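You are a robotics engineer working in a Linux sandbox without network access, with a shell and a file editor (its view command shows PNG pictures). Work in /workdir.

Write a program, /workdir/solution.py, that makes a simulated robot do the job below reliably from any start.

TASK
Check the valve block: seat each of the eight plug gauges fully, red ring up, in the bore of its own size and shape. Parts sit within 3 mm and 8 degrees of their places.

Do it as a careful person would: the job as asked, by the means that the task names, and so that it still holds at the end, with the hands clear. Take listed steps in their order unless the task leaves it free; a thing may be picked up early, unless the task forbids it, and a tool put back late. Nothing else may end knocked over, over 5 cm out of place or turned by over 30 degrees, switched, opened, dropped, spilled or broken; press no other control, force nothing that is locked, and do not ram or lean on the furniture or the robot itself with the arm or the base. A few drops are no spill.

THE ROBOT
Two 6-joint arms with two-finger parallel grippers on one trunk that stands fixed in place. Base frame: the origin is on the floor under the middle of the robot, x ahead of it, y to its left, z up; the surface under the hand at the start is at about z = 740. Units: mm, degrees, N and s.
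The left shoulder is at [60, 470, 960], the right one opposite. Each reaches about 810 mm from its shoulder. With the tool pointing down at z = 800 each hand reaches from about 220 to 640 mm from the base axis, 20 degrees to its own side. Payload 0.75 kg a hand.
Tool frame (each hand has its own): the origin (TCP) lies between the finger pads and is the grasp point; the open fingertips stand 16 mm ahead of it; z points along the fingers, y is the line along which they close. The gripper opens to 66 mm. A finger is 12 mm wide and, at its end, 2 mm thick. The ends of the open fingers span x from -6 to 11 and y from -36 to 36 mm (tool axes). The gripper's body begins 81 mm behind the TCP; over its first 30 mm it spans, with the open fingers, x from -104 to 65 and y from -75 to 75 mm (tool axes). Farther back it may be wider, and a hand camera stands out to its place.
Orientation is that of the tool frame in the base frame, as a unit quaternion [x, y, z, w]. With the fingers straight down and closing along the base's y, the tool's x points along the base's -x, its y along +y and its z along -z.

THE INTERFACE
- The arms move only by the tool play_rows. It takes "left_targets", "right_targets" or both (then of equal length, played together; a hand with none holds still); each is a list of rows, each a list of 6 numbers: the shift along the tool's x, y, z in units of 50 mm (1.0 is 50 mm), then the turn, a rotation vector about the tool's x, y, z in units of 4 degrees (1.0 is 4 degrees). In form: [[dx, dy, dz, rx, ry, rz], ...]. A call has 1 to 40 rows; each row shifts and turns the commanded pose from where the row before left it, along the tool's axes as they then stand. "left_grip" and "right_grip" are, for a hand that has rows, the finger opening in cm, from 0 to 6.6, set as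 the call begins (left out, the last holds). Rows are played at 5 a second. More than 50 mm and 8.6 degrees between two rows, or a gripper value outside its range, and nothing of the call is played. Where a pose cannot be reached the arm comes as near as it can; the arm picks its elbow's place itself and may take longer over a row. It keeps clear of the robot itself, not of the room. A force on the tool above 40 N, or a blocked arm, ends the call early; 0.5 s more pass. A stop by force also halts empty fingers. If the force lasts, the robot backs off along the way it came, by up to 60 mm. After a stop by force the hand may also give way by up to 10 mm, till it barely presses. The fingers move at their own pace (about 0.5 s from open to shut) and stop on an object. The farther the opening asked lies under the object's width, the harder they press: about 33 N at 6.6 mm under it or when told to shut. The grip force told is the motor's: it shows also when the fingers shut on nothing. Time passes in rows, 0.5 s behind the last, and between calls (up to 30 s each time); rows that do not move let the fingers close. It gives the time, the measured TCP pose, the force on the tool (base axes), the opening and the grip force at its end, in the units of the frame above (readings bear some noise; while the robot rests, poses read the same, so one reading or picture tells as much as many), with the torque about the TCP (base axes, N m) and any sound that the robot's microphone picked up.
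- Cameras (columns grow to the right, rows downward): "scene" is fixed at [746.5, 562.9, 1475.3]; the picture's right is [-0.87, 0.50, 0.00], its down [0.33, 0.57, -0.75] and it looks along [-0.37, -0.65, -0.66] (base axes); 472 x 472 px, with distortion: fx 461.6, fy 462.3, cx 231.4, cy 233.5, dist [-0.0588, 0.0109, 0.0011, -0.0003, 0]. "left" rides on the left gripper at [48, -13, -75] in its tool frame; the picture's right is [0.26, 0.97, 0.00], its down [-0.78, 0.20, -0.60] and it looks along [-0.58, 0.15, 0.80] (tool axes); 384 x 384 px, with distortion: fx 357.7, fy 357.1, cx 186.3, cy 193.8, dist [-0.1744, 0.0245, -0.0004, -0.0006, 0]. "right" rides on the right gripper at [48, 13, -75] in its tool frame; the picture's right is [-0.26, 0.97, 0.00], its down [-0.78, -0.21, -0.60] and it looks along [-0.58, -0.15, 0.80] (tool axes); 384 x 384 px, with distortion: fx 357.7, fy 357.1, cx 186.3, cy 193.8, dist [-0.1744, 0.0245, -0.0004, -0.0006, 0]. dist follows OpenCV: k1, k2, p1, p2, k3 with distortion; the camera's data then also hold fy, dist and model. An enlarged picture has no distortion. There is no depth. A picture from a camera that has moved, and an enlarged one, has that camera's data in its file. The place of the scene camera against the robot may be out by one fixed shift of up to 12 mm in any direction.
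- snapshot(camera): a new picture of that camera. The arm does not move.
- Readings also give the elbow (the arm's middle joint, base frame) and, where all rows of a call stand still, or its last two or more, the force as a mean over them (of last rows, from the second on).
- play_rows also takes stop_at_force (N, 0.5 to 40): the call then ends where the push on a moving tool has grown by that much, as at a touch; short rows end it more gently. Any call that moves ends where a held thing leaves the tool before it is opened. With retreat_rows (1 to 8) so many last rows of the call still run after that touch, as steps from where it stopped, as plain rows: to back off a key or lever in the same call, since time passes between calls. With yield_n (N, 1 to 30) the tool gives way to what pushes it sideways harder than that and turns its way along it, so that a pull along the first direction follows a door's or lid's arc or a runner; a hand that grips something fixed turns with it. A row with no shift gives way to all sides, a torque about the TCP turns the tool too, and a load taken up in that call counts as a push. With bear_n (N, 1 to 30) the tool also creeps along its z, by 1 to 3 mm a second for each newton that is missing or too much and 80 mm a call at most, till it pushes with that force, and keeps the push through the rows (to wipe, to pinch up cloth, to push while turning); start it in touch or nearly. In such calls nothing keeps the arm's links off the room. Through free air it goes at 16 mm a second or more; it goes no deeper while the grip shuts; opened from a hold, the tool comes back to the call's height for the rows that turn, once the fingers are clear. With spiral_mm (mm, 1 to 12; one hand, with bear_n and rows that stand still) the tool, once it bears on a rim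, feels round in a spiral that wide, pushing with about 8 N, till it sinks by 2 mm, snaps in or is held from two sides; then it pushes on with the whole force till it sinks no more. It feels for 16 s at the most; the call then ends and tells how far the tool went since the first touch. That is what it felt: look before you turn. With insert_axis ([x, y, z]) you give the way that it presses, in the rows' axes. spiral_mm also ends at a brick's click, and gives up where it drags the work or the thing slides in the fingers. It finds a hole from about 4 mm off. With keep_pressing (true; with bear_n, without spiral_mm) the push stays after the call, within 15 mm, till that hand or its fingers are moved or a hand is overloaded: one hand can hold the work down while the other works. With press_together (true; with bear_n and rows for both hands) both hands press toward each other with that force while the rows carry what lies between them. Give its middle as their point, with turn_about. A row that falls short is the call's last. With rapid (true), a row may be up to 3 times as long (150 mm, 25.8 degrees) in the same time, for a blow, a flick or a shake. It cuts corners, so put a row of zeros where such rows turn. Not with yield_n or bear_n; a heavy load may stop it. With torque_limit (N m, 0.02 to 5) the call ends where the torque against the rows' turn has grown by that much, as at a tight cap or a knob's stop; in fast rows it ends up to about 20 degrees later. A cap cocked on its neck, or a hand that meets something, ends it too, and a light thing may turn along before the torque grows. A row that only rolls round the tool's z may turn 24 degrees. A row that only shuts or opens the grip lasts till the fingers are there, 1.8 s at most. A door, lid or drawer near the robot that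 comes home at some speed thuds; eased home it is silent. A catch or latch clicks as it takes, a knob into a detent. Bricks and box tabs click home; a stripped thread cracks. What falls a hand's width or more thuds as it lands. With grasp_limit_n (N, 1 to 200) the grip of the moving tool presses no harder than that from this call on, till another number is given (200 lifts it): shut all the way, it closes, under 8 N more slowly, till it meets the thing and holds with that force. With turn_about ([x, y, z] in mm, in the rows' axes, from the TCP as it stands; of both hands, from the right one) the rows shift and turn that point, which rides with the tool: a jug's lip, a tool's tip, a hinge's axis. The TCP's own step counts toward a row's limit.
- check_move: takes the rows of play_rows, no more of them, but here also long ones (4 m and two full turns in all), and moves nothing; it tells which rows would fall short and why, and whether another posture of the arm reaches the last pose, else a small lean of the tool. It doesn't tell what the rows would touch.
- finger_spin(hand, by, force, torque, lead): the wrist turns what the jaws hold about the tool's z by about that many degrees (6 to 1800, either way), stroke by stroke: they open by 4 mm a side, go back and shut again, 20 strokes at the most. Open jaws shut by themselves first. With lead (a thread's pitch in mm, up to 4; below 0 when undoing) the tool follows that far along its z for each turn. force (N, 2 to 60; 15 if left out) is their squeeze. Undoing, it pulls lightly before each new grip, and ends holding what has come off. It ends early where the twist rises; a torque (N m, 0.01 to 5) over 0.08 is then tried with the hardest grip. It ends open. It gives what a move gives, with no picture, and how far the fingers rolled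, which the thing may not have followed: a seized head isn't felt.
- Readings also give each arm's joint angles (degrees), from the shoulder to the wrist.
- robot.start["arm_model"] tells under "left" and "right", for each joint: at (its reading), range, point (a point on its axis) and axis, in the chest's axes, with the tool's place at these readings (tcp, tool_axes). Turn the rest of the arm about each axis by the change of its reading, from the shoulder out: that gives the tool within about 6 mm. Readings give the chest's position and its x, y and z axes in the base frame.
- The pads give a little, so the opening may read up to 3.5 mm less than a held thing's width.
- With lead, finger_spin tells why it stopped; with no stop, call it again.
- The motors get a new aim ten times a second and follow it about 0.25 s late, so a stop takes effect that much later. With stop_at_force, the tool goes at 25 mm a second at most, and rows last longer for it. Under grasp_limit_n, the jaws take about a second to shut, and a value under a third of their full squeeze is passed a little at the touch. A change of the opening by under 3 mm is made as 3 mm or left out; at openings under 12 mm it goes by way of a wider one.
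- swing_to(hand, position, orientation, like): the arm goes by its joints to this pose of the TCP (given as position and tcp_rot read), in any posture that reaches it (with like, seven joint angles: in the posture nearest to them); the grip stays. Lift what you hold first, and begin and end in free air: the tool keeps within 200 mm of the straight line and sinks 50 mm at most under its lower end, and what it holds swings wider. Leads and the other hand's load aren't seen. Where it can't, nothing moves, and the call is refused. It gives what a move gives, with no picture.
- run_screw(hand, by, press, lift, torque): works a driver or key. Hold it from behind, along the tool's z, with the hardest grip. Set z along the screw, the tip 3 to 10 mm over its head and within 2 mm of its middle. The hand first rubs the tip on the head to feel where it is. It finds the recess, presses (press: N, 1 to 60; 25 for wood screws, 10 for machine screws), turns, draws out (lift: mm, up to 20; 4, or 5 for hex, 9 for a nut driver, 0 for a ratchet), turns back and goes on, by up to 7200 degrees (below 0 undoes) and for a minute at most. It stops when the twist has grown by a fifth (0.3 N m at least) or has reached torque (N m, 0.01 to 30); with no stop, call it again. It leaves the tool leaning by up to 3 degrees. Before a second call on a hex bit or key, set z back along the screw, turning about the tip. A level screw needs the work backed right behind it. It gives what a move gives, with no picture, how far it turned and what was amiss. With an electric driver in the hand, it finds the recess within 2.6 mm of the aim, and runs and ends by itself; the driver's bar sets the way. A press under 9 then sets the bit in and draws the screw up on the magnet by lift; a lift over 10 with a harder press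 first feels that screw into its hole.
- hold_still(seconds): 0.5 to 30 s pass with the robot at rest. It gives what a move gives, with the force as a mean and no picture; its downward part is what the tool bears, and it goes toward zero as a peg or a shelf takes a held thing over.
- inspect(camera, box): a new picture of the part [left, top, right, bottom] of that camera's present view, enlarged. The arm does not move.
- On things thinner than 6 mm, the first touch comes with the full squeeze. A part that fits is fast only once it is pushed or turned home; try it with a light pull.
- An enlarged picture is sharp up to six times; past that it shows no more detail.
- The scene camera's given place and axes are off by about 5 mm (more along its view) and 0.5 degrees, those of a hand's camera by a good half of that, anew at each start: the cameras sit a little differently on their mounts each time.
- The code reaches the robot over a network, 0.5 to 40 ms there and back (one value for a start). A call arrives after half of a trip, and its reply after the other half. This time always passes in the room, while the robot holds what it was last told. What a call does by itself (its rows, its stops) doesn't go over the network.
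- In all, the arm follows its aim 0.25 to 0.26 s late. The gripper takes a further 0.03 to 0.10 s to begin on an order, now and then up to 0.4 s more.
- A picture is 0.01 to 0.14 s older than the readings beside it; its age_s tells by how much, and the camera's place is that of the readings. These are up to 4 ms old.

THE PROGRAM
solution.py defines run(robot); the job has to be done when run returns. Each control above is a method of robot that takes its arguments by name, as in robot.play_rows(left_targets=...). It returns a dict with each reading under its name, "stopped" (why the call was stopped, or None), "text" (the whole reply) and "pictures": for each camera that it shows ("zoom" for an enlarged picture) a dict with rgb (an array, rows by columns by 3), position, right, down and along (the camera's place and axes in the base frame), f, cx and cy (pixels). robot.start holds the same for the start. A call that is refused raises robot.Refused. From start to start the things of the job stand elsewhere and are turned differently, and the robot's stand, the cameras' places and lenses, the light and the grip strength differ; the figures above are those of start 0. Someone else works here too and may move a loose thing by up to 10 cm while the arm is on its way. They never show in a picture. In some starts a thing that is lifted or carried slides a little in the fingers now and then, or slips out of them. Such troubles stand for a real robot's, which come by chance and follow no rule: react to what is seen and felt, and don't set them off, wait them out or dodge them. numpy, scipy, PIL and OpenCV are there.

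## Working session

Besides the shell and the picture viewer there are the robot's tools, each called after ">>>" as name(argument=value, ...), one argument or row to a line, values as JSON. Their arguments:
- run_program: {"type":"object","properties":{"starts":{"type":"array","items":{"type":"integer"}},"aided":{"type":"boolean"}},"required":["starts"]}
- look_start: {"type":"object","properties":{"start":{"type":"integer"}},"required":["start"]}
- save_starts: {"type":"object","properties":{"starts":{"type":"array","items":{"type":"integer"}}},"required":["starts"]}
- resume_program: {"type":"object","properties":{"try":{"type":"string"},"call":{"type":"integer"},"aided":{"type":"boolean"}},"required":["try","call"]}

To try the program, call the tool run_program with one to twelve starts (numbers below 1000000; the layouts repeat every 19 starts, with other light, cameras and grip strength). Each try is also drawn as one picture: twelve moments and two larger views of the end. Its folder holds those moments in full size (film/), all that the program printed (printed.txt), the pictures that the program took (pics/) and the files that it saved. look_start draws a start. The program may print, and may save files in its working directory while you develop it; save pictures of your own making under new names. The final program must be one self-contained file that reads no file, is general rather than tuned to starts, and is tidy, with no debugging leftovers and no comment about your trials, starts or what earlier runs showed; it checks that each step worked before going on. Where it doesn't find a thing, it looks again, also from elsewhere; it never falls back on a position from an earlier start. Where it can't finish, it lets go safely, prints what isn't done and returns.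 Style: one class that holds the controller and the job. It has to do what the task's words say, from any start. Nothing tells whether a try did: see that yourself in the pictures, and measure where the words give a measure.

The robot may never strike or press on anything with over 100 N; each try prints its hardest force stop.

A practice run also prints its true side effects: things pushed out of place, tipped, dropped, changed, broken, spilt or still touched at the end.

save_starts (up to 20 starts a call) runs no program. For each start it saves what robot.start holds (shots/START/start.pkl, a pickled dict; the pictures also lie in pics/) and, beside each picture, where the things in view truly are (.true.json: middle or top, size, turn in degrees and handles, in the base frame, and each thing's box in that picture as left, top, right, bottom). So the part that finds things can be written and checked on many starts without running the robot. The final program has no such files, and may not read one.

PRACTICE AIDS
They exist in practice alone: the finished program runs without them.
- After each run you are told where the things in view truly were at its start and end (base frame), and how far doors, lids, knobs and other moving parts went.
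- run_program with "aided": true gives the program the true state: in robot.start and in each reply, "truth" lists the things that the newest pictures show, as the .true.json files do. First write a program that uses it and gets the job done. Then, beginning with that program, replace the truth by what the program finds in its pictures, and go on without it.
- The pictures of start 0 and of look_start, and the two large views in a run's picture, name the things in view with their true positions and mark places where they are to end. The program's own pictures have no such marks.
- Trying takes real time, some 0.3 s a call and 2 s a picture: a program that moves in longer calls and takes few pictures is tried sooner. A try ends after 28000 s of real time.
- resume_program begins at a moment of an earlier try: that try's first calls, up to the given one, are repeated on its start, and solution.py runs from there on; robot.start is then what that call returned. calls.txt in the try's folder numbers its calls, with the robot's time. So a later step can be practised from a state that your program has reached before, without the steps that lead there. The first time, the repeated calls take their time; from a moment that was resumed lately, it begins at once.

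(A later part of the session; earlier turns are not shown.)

```bash
cd /workdir; ls; wc -l src/*; cat tmp/mk.sh
```

```text
pics
runs
shots
solution.py
src
start0
tmp
   64 src/a_geom.py
  154 src/b_model.py
  277 src/c_vision.py
   97 src/d_arm.py
  111 src/d_plan.py
  219 src/e_ctl.py
  278 src/f_survey.py
  123 src/g_plan.py
  260 src/h_job.py
 1583 total
#!/bin/bash
cd /workdir/src; cat a_geom.py b_model.py c_vision.py d_arm.py d_plan.py e_ctl.py f_survey.py g_plan.py h_job.py > ../solution.py
if [ "$1" != final ]; then cat ../tmp/tail.py >> ../solution.py; fi
if [ -n "$2" ]; then cat ../tmp/$2 >> ../solution.py; fi
cd ..; python3 -c "import ast;ast.parse(open('solution.py').read())"; wc -l solution.py
```

```bash
cd /workdir; cat src/a_geom.py src/b_model.py src/c_vision.py
```

```text
import numpy as np
import cv2
from types import SimpleNamespace as Record
from scipy.optimize import linear_sum_assignment
from scipy.spatial.transform import Rotation

# Poses are 4 x 4 matrices; lengths are in mm and angles in degrees.
UP = np.array([0.0, 0.0, 1.0])


def frame(R=np.eye(3), p=(0, 0, 0)):
    T = np.eye(4)
    T[:3, :3], T[:3, 3] = R, p
    return T


def inv(T):
    return frame(T[:3, :3].T, -T[:3, :3].T @ T[:3, 3])


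def apply(T, points):
    return np.asarray(points, float) @ T[:3, :3].T + T[:3, 3]


def exp(v):
    """The pose of a shift and a rotation vector."""
    return frame(cv2.Rodrigues(np.radians(np.array(v[3:], float)))[0], v[:3])


def log(T):
    return np.r_[T[:3, 3], Rotation.from_matrix(T[:3, :3]).as_rotvec(degrees=True)]


def shift(x, y, z):
    return frame(p=(x, y, z))


def rz(angle):
    c, s = np.cos(np.radians(angle)), np.sin(np.radians(angle))
    return np.array([[c, -s, 0], [s, c, 0], [0, 0, 1]])


def ry(angle):
    c, s = np.cos(np.radians(angle)), np.sin(np.radians(angle))
    return np.array([[c, 0, s], [0, 1, 0], [-s, 0, c]])


def wrap(angle, period=360):
    return (angle + period / 2) % period - period / 2


def unit(v):
    return v / (np.linalg.norm(v, axis=-1, keepdims=True) + 1e-12)


def heading(v):
    return np.degrees(np.arctan2(v[1], v[0]))


def pointing(azimuth, lean):
    """Tool axes with the fingers down, leaning towards the azimuth; the camera is behind."""
    return rz(azimuth) @ ry(180 - lean)


# ---------------------------------------------------------------- shapes

STEEL, RED, GREEN, DARK = 0, 1, -1, 2
# Each gauge: the turn after which its section repeats (0: round), and its bore in the block's top.
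BORES = {
    "triangle": (120, (23, 69, 40)), "half round": (360, (23, 23, 145)),
    "medium round": (0, (23, -23, 0)), "square": (90, (23, -69, -15)),
    "large round": (0, (-23, 69, 0)), "flat": (180, (-23, 23, -35)),
    "small round": (0, (-23, -23, 0)), "hexagon": (60, (-23, -69, 20)),
}
RADIUS, LENGTH, BORE_DEPTH = 11.35, 82.0, 18.0
TABLE, BLOCK_TOP = 740.0, 766.0
WORK_MIDDLE, WORK_REACH = (480, 0), (370, 560)


def polygon(corners, inradius):
    turn = np.arange(corners) * 2 * np.pi / corners
    return np.c_[np.cos(turn), np.sin(turn)] * inradius / np.cos(np.pi / corners)


def rectangle(x0, x1, y0, y1):
    return np.array([[x1, y1], [x0, y1], [x0, y0], [x1, y0]], float)


def section(kind, grow=0.0):
    """The outline of a gauge's end, grown all round."""
    if kind == "flat":
        return rectangle(-10.5 - grow, 10.5 + grow, -4 - grow, 4 + grow)
    if kind == "half round":
        turn = np.linspace(-1, 1, 17) * (np.pi / 2 + np.arcsin(grow / (11 + grow)))
        return np.c_[np.cos(turn), np.sin(turn)] * (11 + grow) - [3, 0]
    corners, inradius = {"triangle": (3, 17 / 3), "square": (4, 7.5), "hexagon": (6, 8.5), "small round": (32, 5.5),
                         "medium round": (32, 8), "large round": (32, 10.5)}[kind]
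    return polygon(corners, inradius + grow)


def box(x, y, low, high):
    return np.array([[a, b, c] for a in (-x, x) for b in (-y, y) for c in (low, high)], float)


def level(outline, z):
    return np.c_[outline, np.full(len(outline), z)]


def along_edges(a, b, step):
    """Points spread along the edges from a to b, their directions and the edge of each."""
    count = np.maximum(1, np.round(np.linalg.norm(b - a, axis=1) / step)).astype(int)
    edge = np.repeat(np.arange(len(a)), count)
    part = np.concatenate([(np.arange(n) + 0.5) / n for n in count])
    return a[edge] + (b - a)[edge] * part[:, None], unit(b - a)[edge], edge


def solid(paint, *levels):
    """A convex body lofted through rising outlines, with its face planes and its edge points."""
    rings = np.array([level(*ring) for ring in levels])
    ahead = np.roll(rings, -1, 1)
    sides = unit(np.cross((ahead - rings)[:-1], rings[1:] - rings[:-1]))
    cap = np.tile(UP, (1, rings.shape[1], 1))
    bands = np.concatenate([-cap, sides, cap])
    a, b, face, other = (np.concatenate(pair).reshape(-1, 3) for pair in (
        (rings, rings[:-1]), (ahead, rings[1:]), (bands[:-1], sides), (bands[1:], np.roll(sides, 1, 1))))
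    points, directions, edge = along_edges(a, b, 1.8)
    normals = np.vstack([sides.reshape(-1, 3), -UP, UP])
    offsets = (normals * np.vstack([rings[:-1].reshape(-1, 3), rings[0, 0], rings[-1, 0]])).sum(1)
    middle = rings.mean((0, 1))
    return Record(paint=paint, normals=normals, offsets=offsets, points=points, directions=directions,
                  faces=np.stack([face[edge], other[edge]]), middle=middle,
                  radius=np.linalg.norm(rings - middle, axis=2).max())


def thinned(body, keep):
    """The body with only some of its edge points."""
    return Record(**{**vars(body), "points": body.points[keep], "directions": body.directions[keep], "faces": body.faces[:, keep]})


def gauge_solids(kind):
    """A gauge about its axis, from the tip of its long end up; with no kind, its ends only hide what is behind them."""
    neck, handle, name = polygon(32, 3.8), polygon(32, RADIUS), kind or "medium round"
    ends = [solid(STEEL, (section(name), 74), (section(name), LENGTH - 0.5), (section(name, -0.5), LENGTH)),
            solid(STEEL, (section(name, -0.8), 0), (section(name), 0.8), (section(name), 26))]
    return [solid(GREEN, (neck, 26), (handle, 30), (handle, 66)), solid(RED, (handle, 66), (handle, 71), (neck, 74)),
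            *(end if kind else thinned(end, []) for end in ends)]


GAUGE = {kind: gauge_solids(kind) for kind in [None, *BORES]}


def twist(kind, angle):
    """How far a fit may turn a gauge about its axis: by this angle, or not at all where the turn doesn't show."""
    return angle if kind and BORES[kind][0] else 0.01


def first_hit(bodies, rays):
    """Depth and paint of what each ray from the camera meets first among (solid, pose) pairs."""
    depth, paint = np.full(len(rays), np.inf), np.full(len(rays), STEEL)
    way = unit(rays)
    for body, pose in bodies:
        near = np.flatnonzero(np.linalg.norm(np.cross(way, apply(pose, body.middle)), axis=1) < body.radius)
        normals = body.normals @ pose[:3, :3].T
        slope = rays[near] @ normals.T
        reach = (body.offsets + normals @ pose[:3, 3]) / np.where(slope == 0, 1e-9, slope)
        enter, leave = np.where(slope < 0, reach, 0).max(1), np.where(slope < 0, np.inf, reach).min(1)
        hit = (enter < leave) & (enter < depth[near])
        depth[near[hit]], paint[near[hit]] = enter[hit], body.paint
    return depth, paint


def solid_edges(solids, pose):
    """Points and directions on the outlines and creases that face the camera."""
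    eye, points, directions = inv(pose)[:3, 3], [], []
    for body in solids:
        front = ((eye - body.points) * body.faces).sum(2) > 0
        sharp = (body.faces[0] * body.faces[1]).sum(1) < 0.9
        keep = (front[0] != front[1]) | (front[0] & sharp)
        points.append(body.points[keep])
        directions.append(body.directions[keep])
    return np.vstack(points), np.vstack(directions)


TIP_X = 3.5


def finger_solids(gap, length=70, paint=DARK):
    """The two wedge-shaped fingers in the tool's frame, from their tips back."""
    def cut(side, back):
        inner, outer = gap / 2 + 0.087 * back, gap / 2 + 1.9 + min(0.45 * back, 15 + 0.15 * back)
        return rectangle(TIP_X - 5 - 0.33 * back, TIP_X + 5 + 0.2 * back, *sorted([side * inner, side * outer])), 16 - back
    return [solid(paint, *[cut(side, back) for back in sorted({length, min(length, 50), 0}, reverse=True)]) for side in (1, -1)]


def block_solids():
    """The block about the middle of its top, and the chamfered mouths of its bores; they hide nothing."""
    block = solid(STEEL, (rectangle(-46, 46, -92, 92), -26), (rectangle(-46, 46, -92, 92), -0.8),
                  (rectangle(-45.2, 45.2, -91.2, 91.2), 0))
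    parts = [thinned(block, np.s_[::3])]
    for kind, (_, (x, y, turn)) in BORES.items():
        wall, mouth = (section(kind, grow) @ rz(turn)[:2, :2].T + [x, y] for grow in (0.25, 1.25))
        bore = solid(STEEL, (wall, -5), (wall, -1), (mouth, 0))
        bore.faces[bore.faces[..., 2] < 0.99] *= -1
        parts.append(thinned(bore, bore.points[:, 2] > -1.1))
    for part in parts:
        part.radius = 0
    return parts


def bore_pose(kind):
    """The mouth of a bore in the block's frame."""
    x, y, turn = BORES[kind][1]
    return frame(rz(turn), [x, y, 0])


BLOCK = block_solids()


# ---------------------------------------------------------------- pictures

def prepare(picture):
    """An undistorted picture as brightness and tint (red above zero, green below), with its lens."""
    rgb = picture["rgb"].astype(np.float32)
    tint = rgb[..., 0] - 2 * rgb[..., 1] + rgb[..., 2]
    return Record(rgb=rgb, f=picture["f"], centre=np.array([picture["cx"], picture["cy"]]),
                  grey=cv2.GaussianBlur(rgb.mean(2), (0, 0), 0.8), tint=cv2.GaussianBlur(tint, (0, 0), 1.0))


def project(view, points):
    return points[..., :2] / np.maximum(points[..., 2:], 1) * view.f + view.centre


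def sample(image, pixels):
    grid = pixels.reshape(len(pixels), -1, 2).astype(np.float32)
    values = cv2.remap(image, grid, None, cv2.INTER_LINEAR, borderMode=cv2.BORDER_CONSTANT, borderValue=(np.nan,) * 3)
    return values.reshape(pixels.shape[:-1] + image.shape[2:])


def visible_edges(points, directions, pose, bodies, margin):
    """The edge points that no body hides, their normals in the picture and the change of tint across them."""
    seen = apply(pose, points)
    keep = (seen[:, 2] > 15) & (first_hit(bodies, seen / seen[:, 2:])[0] > seen[:, 2] - 0.3)
    points, seen, way = points[keep], seen[keep], directions[keep] @ pose[:3, :3].T
    rays = seen / seen[:, 2:]
    stretch = way[:, :2] - rays[:, :2] * way[:, 2:]
    tangent = unit(stretch)
    normal = np.c_[-tangent[:, 1], tangent[:, 0], np.zeros(len(rays))]
    across = np.array([-0.25, 0.25, -margin, margin])[:, None, None] * normal / seen[:, 2:]
    depth, paint = (a.reshape(4, -1) for a in first_hit(bodies, (rays + across).reshape(-1, 3)))
    keep = ~((paint == DARK) & (depth < seen[:, 2] - 1)).any(0)
    tint = np.where(paint == DARK, 0, paint)
    keep &= (tint[0] != tint[1]) | (tint[0] == 0)
    return Record(points=points[keep], seen=seen[keep], normal=normal[keep, :2], change=np.sign(tint[1] - tint[0])[keep],
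                  tangent=tangent[keep], length=np.minimum(np.linalg.norm(stretch[keep], axis=1) / 0.4, 1))


def find_edges(view, edges, reach):
    """For each edge point, the offset in mm of the likeliest step in the picture; nan where there is none."""
    scale = view.f / edges.seen[:, 2]
    pitch = np.maximum(0.5, reach * scale / 16)
    steps = np.arange(-18, 19)
    pixels = project(view, edges.seen)[:, None] + edges.normal[:, None] * (steps * pitch[:, None])[..., None]
    spread = edges.tangent[:, None] * (0.4 * scale)[:, None, None]
    grey, tint = (sum(sample(image, pixels + k * spread) for k in (-1, 0, 1)) / 3 for image in (view.grey, view.tint))
    inside = ~np.isnan(grey).any(1)
    coloured = (edges.change != 0)[:, None]
    profile = np.nan_to_num(np.where(coloured, tint * edges.change[:, None] / 3, grey))
    slope = profile[:, 3:] - profile[:, :-3]
    slope = np.where(coloured, slope, np.abs(slope))
    offset = (steps[1:-2] + 0.5) * (pitch / scale)[:, None]
    peak = (slope[:, 1:-1] >= slope[:, 2:]) & (slope[:, 1:-1] > slope[:, :-2]) & (slope[:, 1:-1] > 2.5)
    merit = peak * np.sqrt(np.abs(slope[:, 1:-1])) * np.exp(-(offset[:, 1:-1] / reach) ** 2)
    row, best = np.arange(len(scale)), merit.argmax(1) + 1
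    a, b, c = (slope[row, best + k] for k in (-1, 0, 1))
    found = offset[row, best] + 0.5 * (a - c) / np.minimum(a - 2 * b + c, -1e-6) * pitch / scale
    return np.where(inside & (merit.max(1) > 0) & (np.abs(found) < 1.5 * reach), found, np.nan), inside


def fit(views, shape, pose, others, spread, reaches):
    """Refine the pose of a shape before the camera until its edges lie on those in the views.

    The shape is a list of solids, or edge points with their directions; others are the bodies
    that may hide it, and spread is how far the given pose may be off (shifts, then turns).
    """
    start, prior = pose, np.diag(1 / np.square(np.array(spread, float)))
    for reach in reaches:
        if isinstance(shape, list):
            edges = visible_edges(*solid_edges(shape, pose), pose, others + [(body, pose) for body in shape], 1 + reach / 2)
        else:
            edges = visible_edges(*shape, pose, others, 1.5 + reach / 2)
        if len(edges.points) < 10:
            return Record(pose=pose, information=np.zeros((6, 6)), count=0, share=0.0, coloured=0.0)
        found, inside = np.full(len(edges.points), np.nan), np.zeros(len(edges.points), bool)
        for view in sorted(views, key=lambda view: view.f):
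            offsets, within = find_edges(view, edges, reach)
            found[within], inside = offsets[within], inside | within
        gradient = np.c_[edges.normal, -(edges.normal * edges.seen[:, :2]).sum(1) / edges.seen[:, 2]] @ pose[:3, :3]
        jacobian = np.c_[gradient, np.radians(np.cross(edges.points, gradient))]
        usable, offsets = ~np.isnan(found), np.nan_to_num(found)
        trust = usable * np.where(edges.change != 0, 1.0, 0.5) / 0.3 ** 2
        drift, step = -log(inv(pose) @ start), np.zeros(6)
        for _ in range(5):
            weight = trust / (1 + ((offsets - jacobian @ step) / (0.35 * reach)) ** 2)
            information = jacobian.T @ (jacobian * weight[:, None])
            step = np.linalg.solve(information + prior, jacobian.T @ (weight * offsets) - prior @ drift)
        pose = pose @ exp(step)
    match = usable * np.exp(-((offsets - jacobian @ step) / 0.3) ** 2) * edges.length
    share, coloured = (match[part].sum() / max(1, edges.length[part].sum()) for part in (inside, inside & (edges.change != 0)))
    return Record(pose=pose, information=information, count=inside.sum(), share=share, coloured=coloured)


def likely_ends(view, pose, others):
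    """For each kind, the turn about the axis at which its short end best explains what shows of the red top."""
    red = GAUGE[None][1]
    grid = np.mgrid[-11:11.1:0.6, -11:11.1:0.6].reshape(2, -1).T
    radius = np.linalg.norm(grid, axis=1)
    points = np.c_[grid, np.interp(radius, [3.8, RADIUS], [74, 71])][radius < RADIUS - 0.5]
    seen = apply(pose, points)
    rgb = sample(view.rgb, project(view, seen))
    keep = (first_hit(others + [(red, pose)], seen / seen[:, 2:])[0] > seen[:, 2] - 0.5) & ~np.isnan(rgb[:, 0])
    points, rgb = points[keep], rgb[keep]
    redness = np.clip((rgb[:, 0] - rgb[:, 1:].max(1)) / (rgb[:, 0] + 10) * 8 - 2, -1, 1)
    rays = inv(pose)[:3, 3] - points
    rise = np.linspace(74, LENGTH, 7)[:, None] - points[:, 2]
    passes = points[:, :2] + rays[:, :2] * (rise / rays[:, 2])[..., None]
    radius, angle = np.linalg.norm(passes, axis=2), np.round(np.degrees(np.arctan2(passes[..., 1], passes[..., 0]))).astype(int)
    ways = np.array([rz(a)[:2, 0] for a in range(360)])
    result = {}
    for kind, (period, _) in BORES.items():
        end = GAUGE[kind][2]
        walls = np.abs(end.normals[:, 2]) < 0.1
        extent = 1 / (ways @ end.normals[walls, :2].T / end.offsets[walls]).max(1)
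        turns = np.arange(0, max(period, 1), 3)
        hidden = (radius < extent[(angle - turns[:, None, None]) % 360]).any(1)
        score = (1 - 2 * hidden) @ redness / max(1, len(redness))
        result[kind] = (score.max(), turns[score.argmax()])
    return result


def find_fingers(view, pose, gap):
    """The tool's pose before its own camera, from the dark outline of the fingers."""
    fingers = finger_solids(gap, 35, STEEL)
    points, directions = solid_edges(fingers, pose)
    keep = points[:, 2] > -17
    edges = visible_edges(points[keep], directions[keep], pose, [(body, pose) for body in fingers], 1)
    across = np.c_[edges.normal, np.zeros(len(edges.seen))]
    ahead, behind = (np.isfinite(first_hit([(body, pose) for body in fingers], edges.seen + s * across)[0]) for s in (0.5, -0.5))
    outline = ahead != behind
    outward = (across * np.where(behind, 1.3, -1.3)[:, None])[outline]
    shifts = np.mgrid[-12:13:1.5, -12:13:1.5, -15:16:3].reshape(3, -1).T
    seen, light = edges.seen[outline] + shifts[:, None], np.log(view.grey + 8)
    contrast = sample(light, project(view, seen + outward)) - sample(light, project(view, seen - outward))
    start = shift(*shifts[np.clip(np.nan_to_num(contrast), -0.4, 0.4).sum(1).argmax()]) @ pose
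    rim = edges.points[outline]
    way = directions[[np.abs(points - point).sum(1).argmin() for point in rim]]
    return fit([view], (rim, way), start, [], [5, 5, 5, 0.2, 0.2, 0.2], (2.5, 1.5, 1, 0.7))


def colours(view):
    """Per pixel: 1 where it is the red of a gauge, -1 where it is its green, else 0."""
    r, g, b = cv2.split(cv2.GaussianBlur(view.rgb, (0, 0), 1.0))
    return ((r > 1.55 * g + 4) & (r > 1.55 * b + 4)).astype(np.float32) - ((g > 1.2 * r + 3) & (g > 1.1 * b + 3))


def painted(view, bodies, step):
    """The colours that the bodies would show on a grid of pixels, and where a finger is in front."""
    columns, rows = np.meshgrid(*[np.arange(0, len(view.grey), step)] * 2)
    rays = np.c_[(np.c_[columns.ravel(), rows.ravel()] - view.centre) / view.f, np.ones(rows.size)]
    paint = first_hit(bodies, rays)[1].reshape(rows.shape)
    return np.where(paint == DARK, 0, paint).astype(np.float32), paint == DARK


def match_colours(view, pose, others, reach):
    """Shift a gauge across the view, by up to reach, to where its colours agree best with the picture."""
    depth = apply(pose, [0, 0, 55])[2]
    step = max(1, int(view.f / depth))
    model = painted(view, [(body, pose) for body in GAUGE[None]], step)[0]
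    seen, known = colours(view)[::step, ::step], painted(view, others, step)
    free = ~known[1] & (known[0] == 0)
    if not model.any():
        return pose
    span = int(reach * view.f / depth / step) + 1
    score = sum(cv2.matchTemplate(np.pad(np.where(free, (seen == paint) - 0.3, 0).astype(np.float32), span),
                                  (model == paint).astype(np.float32), cv2.TM_CCORR) for paint in (RED, GREEN))
    row, column = np.array(np.unravel_index(score.argmax(), score.shape)) - span
    return shift(column * step * depth / view.f, row * step * depth / view.f, 0) @ pose


def on_level(view, camera, pixels, height):
    """Where the rays through these pixels meet a level plane."""
    rays = np.c_[(pixels - view.centre) / view.f, np.ones(len(pixels))] @ camera[:3, :3].T
    return camera[:3, 3] + rays * ((height - camera[2, 3]) / np.minimum(rays[:, 2], -1e-3))[:, None]


def stray_colours(view, camera, known, margin):
    """The gauge colours in the working area that the known bodies, widened by a margin in mm, do not account for."""
    colour, size = colours(view), len(view.grey)
    rows, columns = np.nonzero(colour)
    places = on_level(view, camera, np.c_[columns, rows], BLOCK_TOP)
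    outside = (np.abs(places[:, :2] - WORK_MIDDLE) > WORK_REACH).any(1)
    colour[rows[outside], columns[outside]] = 0
    width = int(margin * view.f / (camera[2, 3] - TABLE) * 0.75) * 2 + 1
    covered = cv2.resize(np.abs(painted(view, known, 2)[0]), (size, size), interpolation=cv2.INTER_NEAREST)
    return colour * (cv2.dilate(covered, np.ones((width, width))) == 0)


def green_patches(view, camera, colour):
    """The places of the coloured patches that have some green and are big enough for a part of a gauge, the biggest first."""
    count, labels, _, middles = cv2.connectedComponentsWithStats(cv2.dilate((colour != 0).astype(np.uint8), np.ones((3, 3))))
    places = on_level(view, camera, middles[1:], BLOCK_TOP)
    pixel = (np.linalg.norm(places - camera[:3, 3], axis=1) / view.f) ** 2
    green, red = (np.bincount(labels[colour == paint], minlength=count)[1:] * pixel for paint in (GREEN, RED))
    return [places[index] for index in np.argsort(-green) if green[index] > 25 and green[index] + red[index] > 110]


def guess_gauge(view, camera, colour, tilts):
    """Among gauges on the table at these tilts, the pose that best covers the colours, and its score."""
    rows, columns = np.nonzero(colour == GREEN)
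    seeds = np.c_[columns, rows][::len(rows) // 500 + 1]
    pattern = [(z, turn, RADIUS, GREEN / 25) for z in (34, 41, 48, 55, 62) for turn in (-60, -28, 0, 28, 60)]
    pattern += [(68.5, turn, RADIUS, RED / 10) for turn in (-50, -25, 0, 25, 50)]
    pattern += [(z, turn, 15, 1 / 20) for z in (35, 48, 61) for turn in (-90, 90)] + [(20, 0, 0, 1 / 20), (74, 0, RADIUS, 1 / 20)]
    height, turn, radius, weight = np.array(pattern).T[..., None]
    wanted = np.arange(len(pattern)) < 30
    best = (0.0, None)
    for axes in (rz(azimuth) @ ry(tilt) for tilt in tilts for azimuth in range(0, 360 if tilt else 1, 12)) if len(seeds) else ():
        axis = axes[:, 2]
        middles = on_level(view, camera, seeds, TABLE + 48 * axis[2] + RADIUS * (1 - axis[2]))[:, None]
        side = unit(np.cross(axis, camera[:3, 3] - middles))
        outward = np.cos(np.radians(turn)) * np.cross(side, axis) + np.sin(np.radians(turn)) * side
        seen = np.nan_to_num(sample(colour, project(view, apply(inv(camera), middles + (height - 48) * axis + radius * outward))))
        score = (np.where(wanted, seen, np.minimum(seen, 0)) @ weight)[:, 0] + 0.08 * (axis[2] == 1)
        if score.max() > best[0]:
            best = (score.max(), frame(axes, middles[score.argmax(), 0] - 48 * axis))
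    return best


def match_block(view, pose, reach, turns, heights, filled=()):
    """Slide and turn the block in its plane to where its open bores lie on dark holes and its filled ones under handles."""
    rims = [(part, part.points[:, 2] == 0) for part, kind in zip(BLOCK[1:], BORES) if kind not in filled]
    points = np.vstack([np.empty((0, 3))] + [part.points[top] for part, top in rims])
    inward = np.vstack([np.empty((0, 2))] + [unit(part.faces[0][top, :2]) for part, top in rims])
    handles = np.vstack([np.empty((0, 2))] + [polygon(16, 7) + BORES[kind][1][:2] for kind in filled])
    half, pitch = int(reach / 1.5) + 64, 1.5
    grid = np.stack(np.meshgrid(*[np.arange(-half, half + 1) * pitch] * 2, [0.0]), -1)[:, :, 0]
    best = (-np.inf, pose)
    for height in heights:
        flat = sample(np.log(view.grey + 10), project(view, apply(pose, grid + height * UP)))
        slopes = np.nan_to_num([cv2.Sobel(cv2.GaussianBlur(flat, (0, 0), 0.9), cv2.CV_32F, *way) / 8 for way in ((1, 0), (0, 1))])
        slopes /= np.hypot(*slopes) + 0.02
        tinted = np.nan_to_num(sample(np.abs(colours(view)), project(view, apply(pose, grid + (height + 35) * UP))))
        for turn in turns:
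            plane, score = rz(turn)[:2, :2].T, 0
            for image, places, weights in zip([*slopes, tinted], [points[:, :2]] * 2 + [handles], [*(-inward @ plane).T, 1.5]):
                template, spots = np.zeros((129, 129), np.float32), np.round(places @ plane / pitch).astype(int) + 64
                np.add.at(template, (spots[:, 1], spots[:, 0]), weights)
                score = score + cv2.matchTemplate(image, template, cv2.TM_CCORR)
            if score.max() > best[0]:
                row, column = np.array(np.unravel_index(score.argmax(), score.shape)) - half + 64
                best = (score.max(), pose @ frame(rz(turn), [column * pitch, row * pitch, height]))
    return best[1]


def map_table(view, camera, middle):
    """A grid on the table round a point, and for each cell how far all round it the table shows light and plain."""
    grid = np.stack(np.meshgrid(*[np.arange(-360, 361, 3.0) + at for at in middle[:2]], [TABLE]), -1)[:, :, 0]
    light = np.nan_to_num(sample(np.log(cv2.GaussianBlur(view.rgb, (0, 0), 0.8) + 20), project(view, apply(inv(camera), grid))))
    smooth = cv2.morphologyEx(light, cv2.MORPH_GRADIENT, np.ones((3, 3))).max(2) < 0.09
    smooth &= light[..., 1] > max(0, np.percentile(light[..., 1], 92) - 0.5)
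    count, labels = cv2.connectedComponents(smooth.astype(np.uint8), connectivity=4)
    areas = np.bincount(labels[70:-70, 70:-70][smooth[70:-70, 70:-70]], minlength=count)
    top = np.pad((areas > 0.35 * areas.max())[labels], 1).astype(np.uint8)
    return Record(grid=grid, space=3 * cv2.distanceTransform(top, cv2.DIST_L2, 5)[1:-1, 1:-1])


def space_at(table, points):
    return np.nan_to_num(sample(table.space, (points[..., :2] - table.grid[0, 0, :2]) / 3))


def bare_spots(table, near, feet):
    """The roomiest places of the table towards a point, each with a cost for being tight.

    The floor can look like the table, so a place also costs more the farther it is from between the feet of things.
    """
    hull = cv2.convexHull(((feet - table.grid[0, 0])[:, :2] / 3).astype(np.int32))
    beyond = 3 * cv2.distanceTransform(cv2.fillConvexPoly(np.ones(table.space.shape, np.uint8), hull, 0), cv2.DIST_L2, 5)
    merit = np.minimum(table.space, 48) - np.linalg.norm(table.grid[..., :2] - near, axis=2) / 12 - beyond / 3
    merit[(table.space < 24) | (beyond > 45)] = -np.inf
    spots = []
    while np.isfinite(merit.max()) and len(spots) < 14:
        best = np.unravel_index(merit.argmax(), merit.shape)
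        spots.append((table.grid[best], max(0, 40 - table.space[best]) / 8 + beyond[best] / 15))
        merit[np.linalg.norm(table.grid - table.grid[best], axis=2) < 55] = -np.inf
    return spots
```

```bash
cd /workdir; cat src/d_arm.py src/d_plan.py src/e_ctl.py
```

```text
# ---------------------------------------------------------------- arms

JOINTS = [0, 1, 3, 4, 5, 6]
# Within this angle of its straight posture, the wrist cannot follow a straight line.
STRAIGHT = 8.0
# The upper front edge of the beam that carries the arms, ahead of and above the shoulders.
BEAM = (118.0, -122.0)


def forward(arm, q):
    """The tool's pose at these joint angles."""
    forearm = rz(q[0]) @ ry(q[1] + q[2])
    R = forearm @ rz(q[3]) @ ry(q[4]) @ rz(q[5])
    return frame(R, arm.shoulder + arm.links @ [(rz(q[0]) @ ry(q[1] + arm.crook))[:, 2], forearm[:, 2], R[:, 2]])


def inverse(arm, poses, roll=0.0):
    """Joint angles for tool poses, with the forearm's roll nearest to roll, and the wrist's distance from the shoulder."""
    upper, lower, hand = arm.links
    wrist = poses[..., :3, 3] - hand * poses[..., :3, 2] - arm.shoulder
    stretch = np.linalg.norm(wrist, axis=-1)
    turn, fall = np.arctan2(wrist[..., 1], wrist[..., 0]), np.arccos(wrist[..., 2] / stretch)
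    lift, drop = (np.arccos(np.clip((a * a + stretch ** 2 - b * b) / (2 * a * stretch), -1, 1))
                  for a, b in ((upper, lower), (lower, upper)))
    forearm = Rotation.from_euler("ZY", np.stack([turn, fall + drop], -1).reshape(-1, 2)).as_matrix()
    M = (forearm.transpose(0, 2, 1) @ poses[..., :3, :3].reshape(-1, 3, 3)).reshape(poses.shape[:-2] + (3, 3))
    q = np.degrees(np.stack([turn, fall - lift, lift + drop, np.arctan2(M[..., 1, 2], M[..., 0, 2]),
                             np.arccos(np.clip(M[..., 2, 2], -1, 1)), np.arctan2(M[..., 2, 1], -M[..., 2, 0])], -1))
    q += [0, -arm.crook, arm.crook, 0, 0, 0]
    flipped = wrap(q * [1, 1, 1, 1, -1, 1] + [0, 0, 0, 180, 0, 180])
    return np.where(np.abs(wrap(q[..., 3:4] - roll)) > 90, flipped, q), stretch


def droop(arm, q):
    """How far the arm's weight pulls each joint past its command."""
    upper, lower = np.sin(np.radians([q[1] + arm.crook, q[1] + q[2]]))
    hand = forward(arm, q)[:3, 2] @ rz(q[0])[:, 0]
    return np.array([0, 0.88 * upper + 0.65 * lower + 0.12 * hand, 0.55 * lower + 0.13 * hand, 0, 0.3 * hand, 0])


def stiction(arm, q):
    """How far each motor's aim has to lead before the joint gives up its friction."""
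    return np.array([0.23, 0.13 + 0.52 * abs(droop(arm, q)[1]), 0.43, 0.11, 0.13, 0.26])


def new_arm(name, start):
    """An arm's geometry from the robot's own model, with what is yet to be learnt about its errors."""
    model = start["arm_model"][name]
    chest = frame(np.array(start["chest axes"]).T, start["chest position"])
    joints = np.array([model["point"][1], model["point"][3], model["point"][5], model["tcp"]])
    side = 1 if name == "right" else -1
    upper = (joints[1] - joints[0]) @ rz(side * model["at"][0])
    return Record(name=name, side=side, signs=np.array([side, 1, 1, side, 1, side]), shoulder=apply(chest, joints[0]),
                  links=np.linalg.norm(np.diff(joints, axis=0), axis=1),
                  crook=heading(upper[::-2]) - model["at"][1], limits=np.array(model["range"])[JOINTS].T,
                  errors=np.zeros(9), doubt=np.diag([1.5, 1.5, 1.5, 2, 2, 2.5, 10, 10, 4]) ** 2.0,
                  trim=np.zeros(6), q=None, aim=None, gap=None, looked_from=None, eye=None, held=None, grip=None,
                  located=False, parked=False, failed=[])


def true_pose(arm, q, errors):
    """The tool's pose in the map, given the errors of the six joints' readings and of the arm's stand."""
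    return shift(*errors[6:]) @ forward(arm, q + errors[:6])


def joints_for(arm, pose, roll=0.0):
    """The readings at which the tool truly has this pose."""
    return inverse(arm, shift(*-arm.errors[6:]) @ pose, roll)[0] - arm.errors[:6]


def steadied(q, roll):
    """With the wrist nearly straight, the angles that keep this roll of the forearm and point the tool almost alike."""
    turn = wrap(q[3] - roll) * np.clip(2 - abs(q[4]) / STRAIGHT, 0, 1)
    return np.r_[q[:3], q[3] - turn, q[4] * np.cos(np.radians(turn)), q[5] + turn]


def parking_pose(arm, eye):
    """A tool pose at the arm's own side, clear of the other arm, at which it hides least of the table from an eye."""
    sights = unit(level(np.mgrid[-230:231:46, -350:351:50].reshape(2, -1).T + WORK_MIDDLE, TABLE) - eye)
    choices = []
    for azimuth in (22, 0, 45, 70, 95):
        for radius in (260, 380):
            pose = frame(pointing(-azimuth * arm.side, 0), arm.shoulder + rz(-azimuth * arm.side) @ [radius, 0, 50])
            q = joints_for(arm, pose)
            elbow = arm.shoulder + arm.links[0] * (rz(q[0]) @ ry(q[1] + arm.crook))[:, 2]
            joints = [arm.shoulder, elbow, *apply(pose, [[0, 0, -arm.links[2]], [0, 0, -60], [70, 0, -80]])]
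            points = np.linspace(joints[:-1], joints[1:], 6).reshape(-1, 1, 3)
            hidden = (np.linalg.norm(np.cross(sights, points - eye), axis=2) < 70).any(0).mean()
            choices.append((hidden + abs(azimuth - 22) / 2000 + radius / 10000, pose))
    return min(choices, key=lambda choice: choice[0])[1]


def lens_pose(picture):
    left, _, right = np.linalg.svd(np.array([picture["right"], picture["down"], picture["along"]]).T)
    return frame(left @ right, picture["position"])


# ---------------------------------------------------------------- grasps

TURNS = np.array([frame(rz(turn)) for turn in range(0, 360, 5)])
OPEN_GAP, LYING_GAP, RELEASE_GAP, DRAG_GAP = 44.0, 36.0, 31.0, 13.0
CLEAR, DRAG_WAY = TABLE + LENGTH + 22, 50.0
# What it costs, beside the awkwardness of the poses, to stand a gauge on the table or to lay it down on the way.
DETOUR, RELAY = 8.0, 30.0


def spun(hands):
    """Tool poses in a gauge's frame, each turned round its axis in steps of five degrees."""
    return TURNS @ np.array(hands)[:, None]


def grasps(leans, height, distance):
    """All tool poses in a gauge's frame that aim at its axis at this height, from this distance."""
    return spun([frame(pointing(0, lean), height * UP) @ shift(-TIP_X, 0, -distance) for lean in leans])


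STANDING_GRASPS = np.vstack([grasps([0, 5, 10, 15, 20, 25, 30, 37, 45, 52], 61, 9), grasps([56, 60, 65, 72], 64, 10.5)])
LYING_GRASPS = np.vstack([grasps([-60, -52, -45, 37, 45, 52, 58, 65, 72], 58, 11),
                          grasps([-135, -120, -105, -90, -75, 90, 105, 120, 135], 48, 11)])
# For dragging a lying gauge, the fingertips pinch one of its ends or are pressed astride its handle.
PINCHES = np.vstack([grasps(np.outer([-1, 1], [37, 45, 52, 60, 72]).flat, 75, 13),
                     grasps(np.outer([-1, 1], [108, 120, 128, 135, 143]).flat, 7, 13)])
CRADLES = grasps(np.outer([-1, 1], [60, 75, 90, 105, 120]).flat, 48, 22)


def hand_points(gap):
    """Points on the fingers, open or shut on a handle, and on the gripper's body, camera and wrist, in the tool's frame."""
    fingers = [[TIP_X + x * (5 + (0.2 if x > 0 else 0.33) * back), side * y, 16 - back]
               for back in (0, 8, 16, 24, 32, 45, 60, 78) for x in (-1, 0, 1) for side in (-1, 1)
               for y in np.linspace(gap / 2 + 1.9 + min(0.45 * back, 15 + 0.15 * back), min(gap / 2, RADIUS), 3)[:3 if x else 1]]
    body = [[x, y, -81] for x in np.linspace(-104, 65, 9) for y in np.linspace(-75, 75, 8)]
    body += [[x, y, -111] for x in (-104, 65) for y in np.linspace(-75, 75, 8)]
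    lens = [[x, y, z] for x, z in ((39, -64), (71, -64), (71, -96)) for y in (-29, -10, 10, 29)]
    wrist = [[*corner, z] for corner in polygon(10, 42) for z in range(-130, -240, -21)]
    return np.array(fingers), np.array(body + lens + wrist)


def excess(value, limit, scale):
    return (np.maximum(value - limit, 0) / scale) ** 2


def strain(arm, tools):
    """How awkward tool poses are for the arm, infinite beyond its reach, and the joint angles."""
    q, stretch = inverse(arm, shift(*-arm.errors[6:]) @ tools)
    q -= arm.errors[:6]
    slack = (np.minimum(q - arm.limits[0], arm.limits[1] - q) / [8, 2.5, 8, 8, 8, 8]).min(-1)
    cost = excess(stretch, 540, 25) + excess(-slack, -3, 1.2) + excess(-slack, 0, 0.1) + (q[..., 3] / 45) ** 2
    return np.where((stretch < 598) & (slack > -0.4), cost, np.inf), q


def room(points, posts):
    """The least distance from each set of points to upright posts (x, y, top, radius)."""
    least = np.full(len(points), np.inf)
    for x, y, top, radius in posts:
        beside = np.hypot(points[..., 0] - x, points[..., 1] - y) - radius
        least = np.minimum(least, np.maximum(beside, points[..., 2] - top + RADIUS - radius).min(-1))
    return least


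def effort(arm, tools, gap, posts, table, watched=None):
    """The cost of lowering the tool to these poses among the posts, with a clear sight of the watched point.

    A pose like one at which the arm has failed costs more.
    """
    flat = tools.reshape(-1, 4, 4)
    (low, high), q = strain(arm, np.stack([flat, shift(0, 0, 105) @ flat]))
    cost = np.maximum(low, high) + excess(np.abs(q[0, :, 3] - q[1, :, 3]), 15, 10)
    cost += excess(-np.abs(q[0, :, 4]), -2 * STRAIGHT, 3)
    for failed in arm.failed:
        cost += 6 * np.exp(-np.square((flat - failed)[:, :3] / [0.7, 0.7, 0.7, 25]).sum((1, 2)))
    able = np.isfinite(cost)
    fingers, body, lens = (points @ flat[able, :3, :3].transpose(0, 2, 1) + flat[able, None, :3, 3]
                           for points in (*hand_points(gap), arm.eye[None, :3, 3]))
    space = np.minimum(room(fingers, posts), room(body, posts) - 4)
    floor = body[..., 2].min(1) - TABLE
    cost[able] += excess(-space, -10, 4) + excess(-floor, -40, 10) + excess(np.abs(flat[able, 2, 1]), 0.08, 0.11)
    if able.any():
        cost[able] += excess((TABLE + 22 * (space_at(table, body) < 3) - body[..., 2]).max(1), -15, 5)
    beam = (np.concatenate([fingers, body], 1) - arm.errors[6:] - arm.shoulder)[..., ::2] - BEAM
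    beam = np.linalg.norm(np.maximum(beam, 0), axis=2).min(1)
    cost[able] += np.where((space > 0) & (floor > 10) & (beam > 5), excess(-beam, -25, 6), np.inf)
    if watched is not None:
        sight = watched + (lens + 25 * UP - watched) * np.linspace(0.15, 0.6, 6)[:, None]
        cost[able] += np.clip(1 - room(sight, posts) / 10, 0, 1.5) * 1.5
    return cost.reshape(tools.shape[:-2])


def best_turn(cost, period, extra=np.zeros(72)):
    """For each grasp, the least cost among the turns of the gauge that a period allows, and that turn's pose."""
    steps = np.arange(0, 72, period // 5 or 1)
    costs = np.array([np.roll(cost, -step, -1) + extra[step] for step in steps])
    return costs.min(0), TURNS[steps[costs.argmin(0)]]


def leaning(hands):
    """The angle between the fingers and the gauge's axis, below zero where the camera is on the upper side."""
    return np.degrees(np.arctan2(-hands[..., 2, 0], -hands[..., 2, 2]))


def upright(pose):
    return pose[2, 2] > np.cos(np.radians(8))


def opening(pose):
    """How wide to open the fingers for a gauge at this pose."""
    return OPEN_GAP if upright(pose) else LYING_GAP


# ---------------------------------------------------------------- the job

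class GaugeJob:
    """Keeps a map of the block and the gauges, and of each arm's errors against it, and seats gauge after gauge.

    A step that did not work raises RuntimeError; the table is then surveyed anew and the job goes on from there.
    """

    def __init__(self, robot):
        self.robot, self.reading = robot, robot.start
        self.arms = [new_arm(name, robot.start) for name in ("left", "right")]
        self.scene = lens_pose(robot.start["pictures"]["scene"])
        self.block, self.table, self.setbacks = None, None, 0
        self.gauges, self.feet, self.spots, self.clutter = [], [], [], []
        self.take_reading(robot.start)
        for arm in self.arms:
            arm.aim = arm.q
            arm.eye = inv(forward(arm, arm.q)) @ lens_pose(robot.start["pictures"][arm.name])

    # ------------------------------------------------------------ moving

    def take_reading(self, reply):
        """Keep each arm's joint angles, sharpened by the finer reading of its position."""
        self.reading = reply
        for arm in self.arms:
            q = np.array(reply[arm.name + "_joint angles"])[JOINTS] * arm.signs
            place = forward(arm, q)[:3, 3]
            levers = np.array([forward(arm, q + 0.01 * step)[:3, 3] - place for step in np.eye(6)]).T / 0.01
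            miss = np.array(reply[arm.name + "_position"]) - place
            arm.q = q + levers.T @ np.linalg.solve(levers @ levers.T + np.eye(3), miss)
            arm.gap = reply[arm.name + "_finger_gap"]

    def take_move(self, arm, reply):
        """Take the readings after a move, and make sure that it ran through and that a held gauge is still there."""
        self.take_reading(reply)
        if reply["stopped"]:
            arm.aim = None
            raise RuntimeError(f"the {arm.name} arm was stopped: {reply['stopped']}")
        if arm.held and arm.gap < 4:
            self.let_go(arm, OPEN_GAP)
            raise RuntimeError("the gauge has left the fingers")

    def tool(self, arm):
        return true_pose(arm, arm.q, arm.errors)

    def play(self, arm, path, gap=None, free=True):
        """Lead the arm through joint readings, each motor's aim ahead by its joint's stiction.

        Where a joint has run freely, its reading at the end shows where its aim stands.
        """
        def astray():
            miss = log(inv(forward(arm, path[-1])) @ forward(arm, arm.q))
            return free and (np.linalg.norm(miss[:3]) > 11 or np.linalg.norm(miss[3:]) > 4)

        if arm.aim is None:
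            self.swing(arm, arm.q)
        begin, lead, aims = arm.q, arm.aim - arm.q, [arm.aim]
        for last, q in zip([begin, *path], path):
            limit = stiction(arm, q)
            lead = np.clip(np.clip(lead, -limit, limit) + 5 * (q - last), -limit, limit)
            aims.append(q + lead)
        if gap is None and min(abs(aim[4]) for aim in aims) < STRAIGHT:
            self.swing(arm, *aims[:0:-3][::-1])
        else:
            self.send_rows(arm, aims, gap)
            if astray():
                self.swing(arm, aims[-1])
        if astray():
            raise RuntimeError(f"the {arm.name} arm doesn't get where it should")
        arm.aim = aims[-1] + (arm.q - path[-1]) * (free & (np.abs(arm.q - begin) > 0.4))

    def send_rows(self, arm, aims, gap, squeeze=200):
        """Take the motors' aims from the first of these to the last without a halt."""
        commands, rows = [forward(arm, aim - droop(arm, aim)) for aim in aims], []
        for a, b in zip(commands, commands[1:]):
            way = log(inv(a) @ b)
            count = int(max(np.linalg.norm(way[:3]) / 45, np.linalg.norm(way[3:]) / 8)) + 1
            poses = [exp(way * part / count) for part in range(count + 1)]
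            rows += [(log(inv(c) @ d) / [50, 50, 50, 4, 4, 4]).tolist() for c, d in zip(poses, poses[1:])]
        rows.append([0.0] * 6)
        grip = {} if gap is None else {arm.name + "_grip": gap / 10, "grasp_limit_n": squeeze}
        for first in range(0, len(rows), 40):
            self.take_move(arm, self.robot.play_rows(**{arm.name + "_targets": rows[first:first + 40]}, **grip))

    def glide(self, arm, pose, step=20, free=True):
        """Go to a pose in a straight line."""
        start, path = self.tool(arm), [arm.q]
        way = log(inv(start) @ pose)
        steps = int(max(np.linalg.norm(way[:3]) / step, np.linalg.norm(way[3:]) / 4)) + 1
        roll = joints_for(arm, pose, arm.q[3])[3] if pose[2, 3] < start[2, 3] else arm.q[3]
        for part in np.arange(1, steps + 1) / steps:
            path.append(steadied(joints_for(arm, start @ exp(way * part), path[-1][3]), roll))
        self.play(arm, path[1:], free=free)

    def swing(self, arm, *aims):
        """Set the motors' aims one after the other, more exactly than rows do, and let the arm settle."""
        for aim in aims:
            offset = arm.trim - droop(arm, aim)
            q, like = np.clip(aim + offset, *arm.limits + [[0.1], [-0.1]]), np.zeros(7)
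            command, like[JOINTS], arm.aim = forward(arm, q), q * arm.signs, q - offset
            self.take_move(arm, self.robot.swing_to(hand=arm.name, position=command[:3, 3].tolist(), like=like.tolist(),
                                                    orientation=Rotation.from_matrix(command[:3, :3]).as_quat().tolist()))
        self.take_move(arm, self.robot.hold_still(seconds=0.5))

    def stroke(self, arm, pose):
        """Lift a little and come down on a pose with every joint's friction taken up from one side, which repeats closely.

        What the joints still miss goes into the trim for the next stroke.
        """
        top, goal = (joints_for(arm, shift(0, 0, height) @ pose, arm.q[3]) for height in (11, 0))
        way = np.where(goal - top > -0.03, 1, -1)
        lead = way * stiction(arm, goal)
        self.swing(arm, top - lead - 0.4 * way, top + lead, goal + lead)
        miss = np.clip(arm.q - goal, -0.8, 0.8)
        arm.aim, arm.trim = arm.aim + 0.4 * miss, arm.trim - 0.4 * miss

    def push(self, arm, depth):
        """Go on straight down from the end of a stroke."""
        self.swing(arm, arm.aim + joints_for(arm, shift(0, 0, -depth) @ self.tool(arm), arm.q[3]) - arm.q)

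    def set_gap(self, arm, gap):
        self.play(arm, [arm.q] * 5, gap, free=False)

    def lacking(self, arm, poses):
        """How much higher the tool has to be for the hand and its load to pass over everything."""
        points = np.vstack([*hand_points(arm.gap), *([apply(arm.grip, box(8, 8, 0, LENGTH))] if arm.held else [])])
        return CLEAR - (poses[..., 2, :3] @ points.T).min(-1) - poses[..., 2, 3]

    def above(self, arm, pose):
        return shift(0, 0, max(0, self.lacking(arm, pose))) @ pose

    def rise(self, arm):
        if self.lacking(arm, self.tool(arm)) > 8:
            self.glide(arm, self.above(arm, self.tool(arm)), 12)

    def travel(self, arm, pose, gap=None):
        """Go by the joints, over everything on the table, to above a pose."""
        self.rise(arm)
        if gap and abs(gap - arm.gap) > 3:
            self.set_gap(arm, gap)
        roll, pose = joints_for(arm, pose)[3], self.above(arm, pose)
        goal, way = steadied(joints_for(arm, pose, roll), roll), np.linalg.norm(pose[:3, 3] - self.tool(arm)[:3, 3])
        path = np.linspace(arm.q, goal, int(max(way / 28, np.abs(goal - arm.q).max() / 5)) + 2)[1:]
        for q in path[:-1]:
            passing = true_pose(arm, q, arm.errors)
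            q[1] -= np.degrees(max(0, self.lacking(arm, passing)) / np.linalg.norm(passing[:2, 3] - arm.shoulder[:2]))
        arm.parked = False
        self.play(arm, path)

    def park(self, arm):
        if not arm.parked:
            self.travel(arm, parking_pose(arm, self.scene[:3, 3]))
            arm.parked = True

    # ------------------------------------------------------------ looking

    def picture(self, arm, points=None):
        """An undistorted picture from a hand, or with no arm of the scene: whole, or enlarged round points before the camera."""
        camera = arm.name if arm else "scene"
        lens = self.robot.start["pictures"][camera]
        size = len(lens["rgb"])
        corner, side = np.zeros(2), size
        if points is not None:
            flat = points[:, :2] / np.maximum(points[:, 2:], 10)
            square = np.minimum((flat ** 2).sum(1, keepdims=True), 1.0)
            flat = flat * (1 + lens["dist"][0] * square + lens["dist"][1] * square ** 2)
            pixels = np.clip(flat * lens["f"] + [lens["cx"], lens["cy"]], 0, size)
            side = int(np.clip(np.ptp(pixels, axis=0).max(), size / 6, size))
            corner = np.clip((pixels.min(0) + pixels.max(0) - side) / 2, 0, size - side)
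        left, top = (int(value) for value in corner)
        return prepare(self.robot.inspect(camera=camera, box=[left, top, left + side, top + side])["pictures"]["zoom"])

    def camera(self, arm):
        return self.tool(arm) @ arm.eye if arm else self.scene

    def bodies(self, arm, without=None):
        """The known things that can hide others from a camera, posed before it."""
        world = inv(self.camera(arm))
        poses = [(gauge, gauge.pose) for gauge in self.gauges if gauge.pose is not None]
        poses += [(holder.held, self.tool(holder) @ holder.grip) for holder in self.arms if holder.held]
        found = [(body, world @ pose) for gauge, pose in poses if gauge is not without for body in GAUGE[gauge.kind]]
        return found + ([(body, inv(arm.eye)) for body in finger_solids(arm.gap)] if arm else [])

    def learn(self, arm, thing, result):
        """Share what a fit shows between the arm's errors, which drift as it moves, and the thing's own pose."""
        moved = np.linalg.norm(arm.q - arm.looked_from) if arm.looked_from is not None else 0
        doubt = np.diag(np.r_[[0.02 + 0.004 * moved] * 6, [0.15 + 0.01 * moved] * 3, thing.doubt]) ** 2
        doubt[:9, :9] += arm.doubt
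        back = inv(thing.pose) @ self.tool(arm)
        levers = [log(back @ inv(true_pose(arm, arm.q, arm.errors + 0.01 * step)) @ thing.pose) / 0.01 for step in np.eye(9)]
        change = np.c_[np.transpose(levers), np.eye(6)]
        noise = 2 * np.linalg.inv(result.information + 1e-4 * np.eye(6)) + np.diag([0.05, 0.05, 0.1, 0.2, 0.2, 0.1]) ** 2
        gain = doubt @ change.T @ np.linalg.inv(change @ doubt @ change.T + noise)
        errors, pose, step = arm.errors, thing.pose, np.zeros(15)
        for _ in range(3):
            step = gain @ (log(inv(thing.pose) @ self.camera(arm) @ result.pose) + change @ step)
            arm.errors, thing.pose = errors + step[:9], pose @ exp(step[9:])
        arm.doubt, arm.looked_from = (doubt - gain @ change @ doubt)[:9, :9], arm.q

    def viewpoint(self, arm, points, weights, near, without=None):
        """A pose clear above everything, close to the given one, from which the hand's camera sees most of the points."""
        azimuth, radial = heading(near[:3, 1]) - 90, heading(near[:3, 3] - arm.shoulder)
        levelled = [frame(axes, near[:3, 3]) for axes in (near[:3, :3], pointing(azimuth, 25), pointing(azimuth, 5),
                                                          pointing(radial, 25), pointing(radial, 5))]
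        poses = np.array([shift(*(rz(heading(pose[:3, 1]) - 90) @ [-back, side, self.lacking(arm, pose) + up])) @ pose
                          for pose in levelled for back in range(-50, 226, 25) for side in range(-60, 61, 30) for up in (0, 50)])
        cost = strain(arm, poses)[0] / 20 + np.linalg.norm(poses[:, :3, 3] - near[:3, 3], axis=1) / 1000
        cost += np.arccos(np.clip(((poses[:, :3, :3] * near[:3, :3]).sum((1, 2)) - 1) / 2, -1, 1)) / 2
        cameras = poses @ arm.eye
        rays = points - cameras[:, None, :3, 3]
        seen = rays @ cameras[:, :3, :3]
        shown = (np.abs(seen[..., :2]) < 0.5 * seen[..., 2:]).all(2)
        riding = [(body, inv(arm.eye)) for body in finger_solids(arm.gap if arm.held else OPEN_GAP)]
        riding += [(body, inv(arm.eye) @ arm.grip) for body in GAUGE[arm.held.kind]] if arm.held else []
        shown[shown] = np.isinf(first_hit(riding, seen[shown] / seen[shown][:, 2:])[0])
        sight = points[:, None] + rays[:, :, None] / rays[:, :, None, 2:] * np.linspace(8, 64, 8)[:, None]
        shown[shown] = room(sight[shown], self.posts(without)[3:]) > 0
        return poses[(shown @ weights / weights.sum() - cost).argmax()]
```

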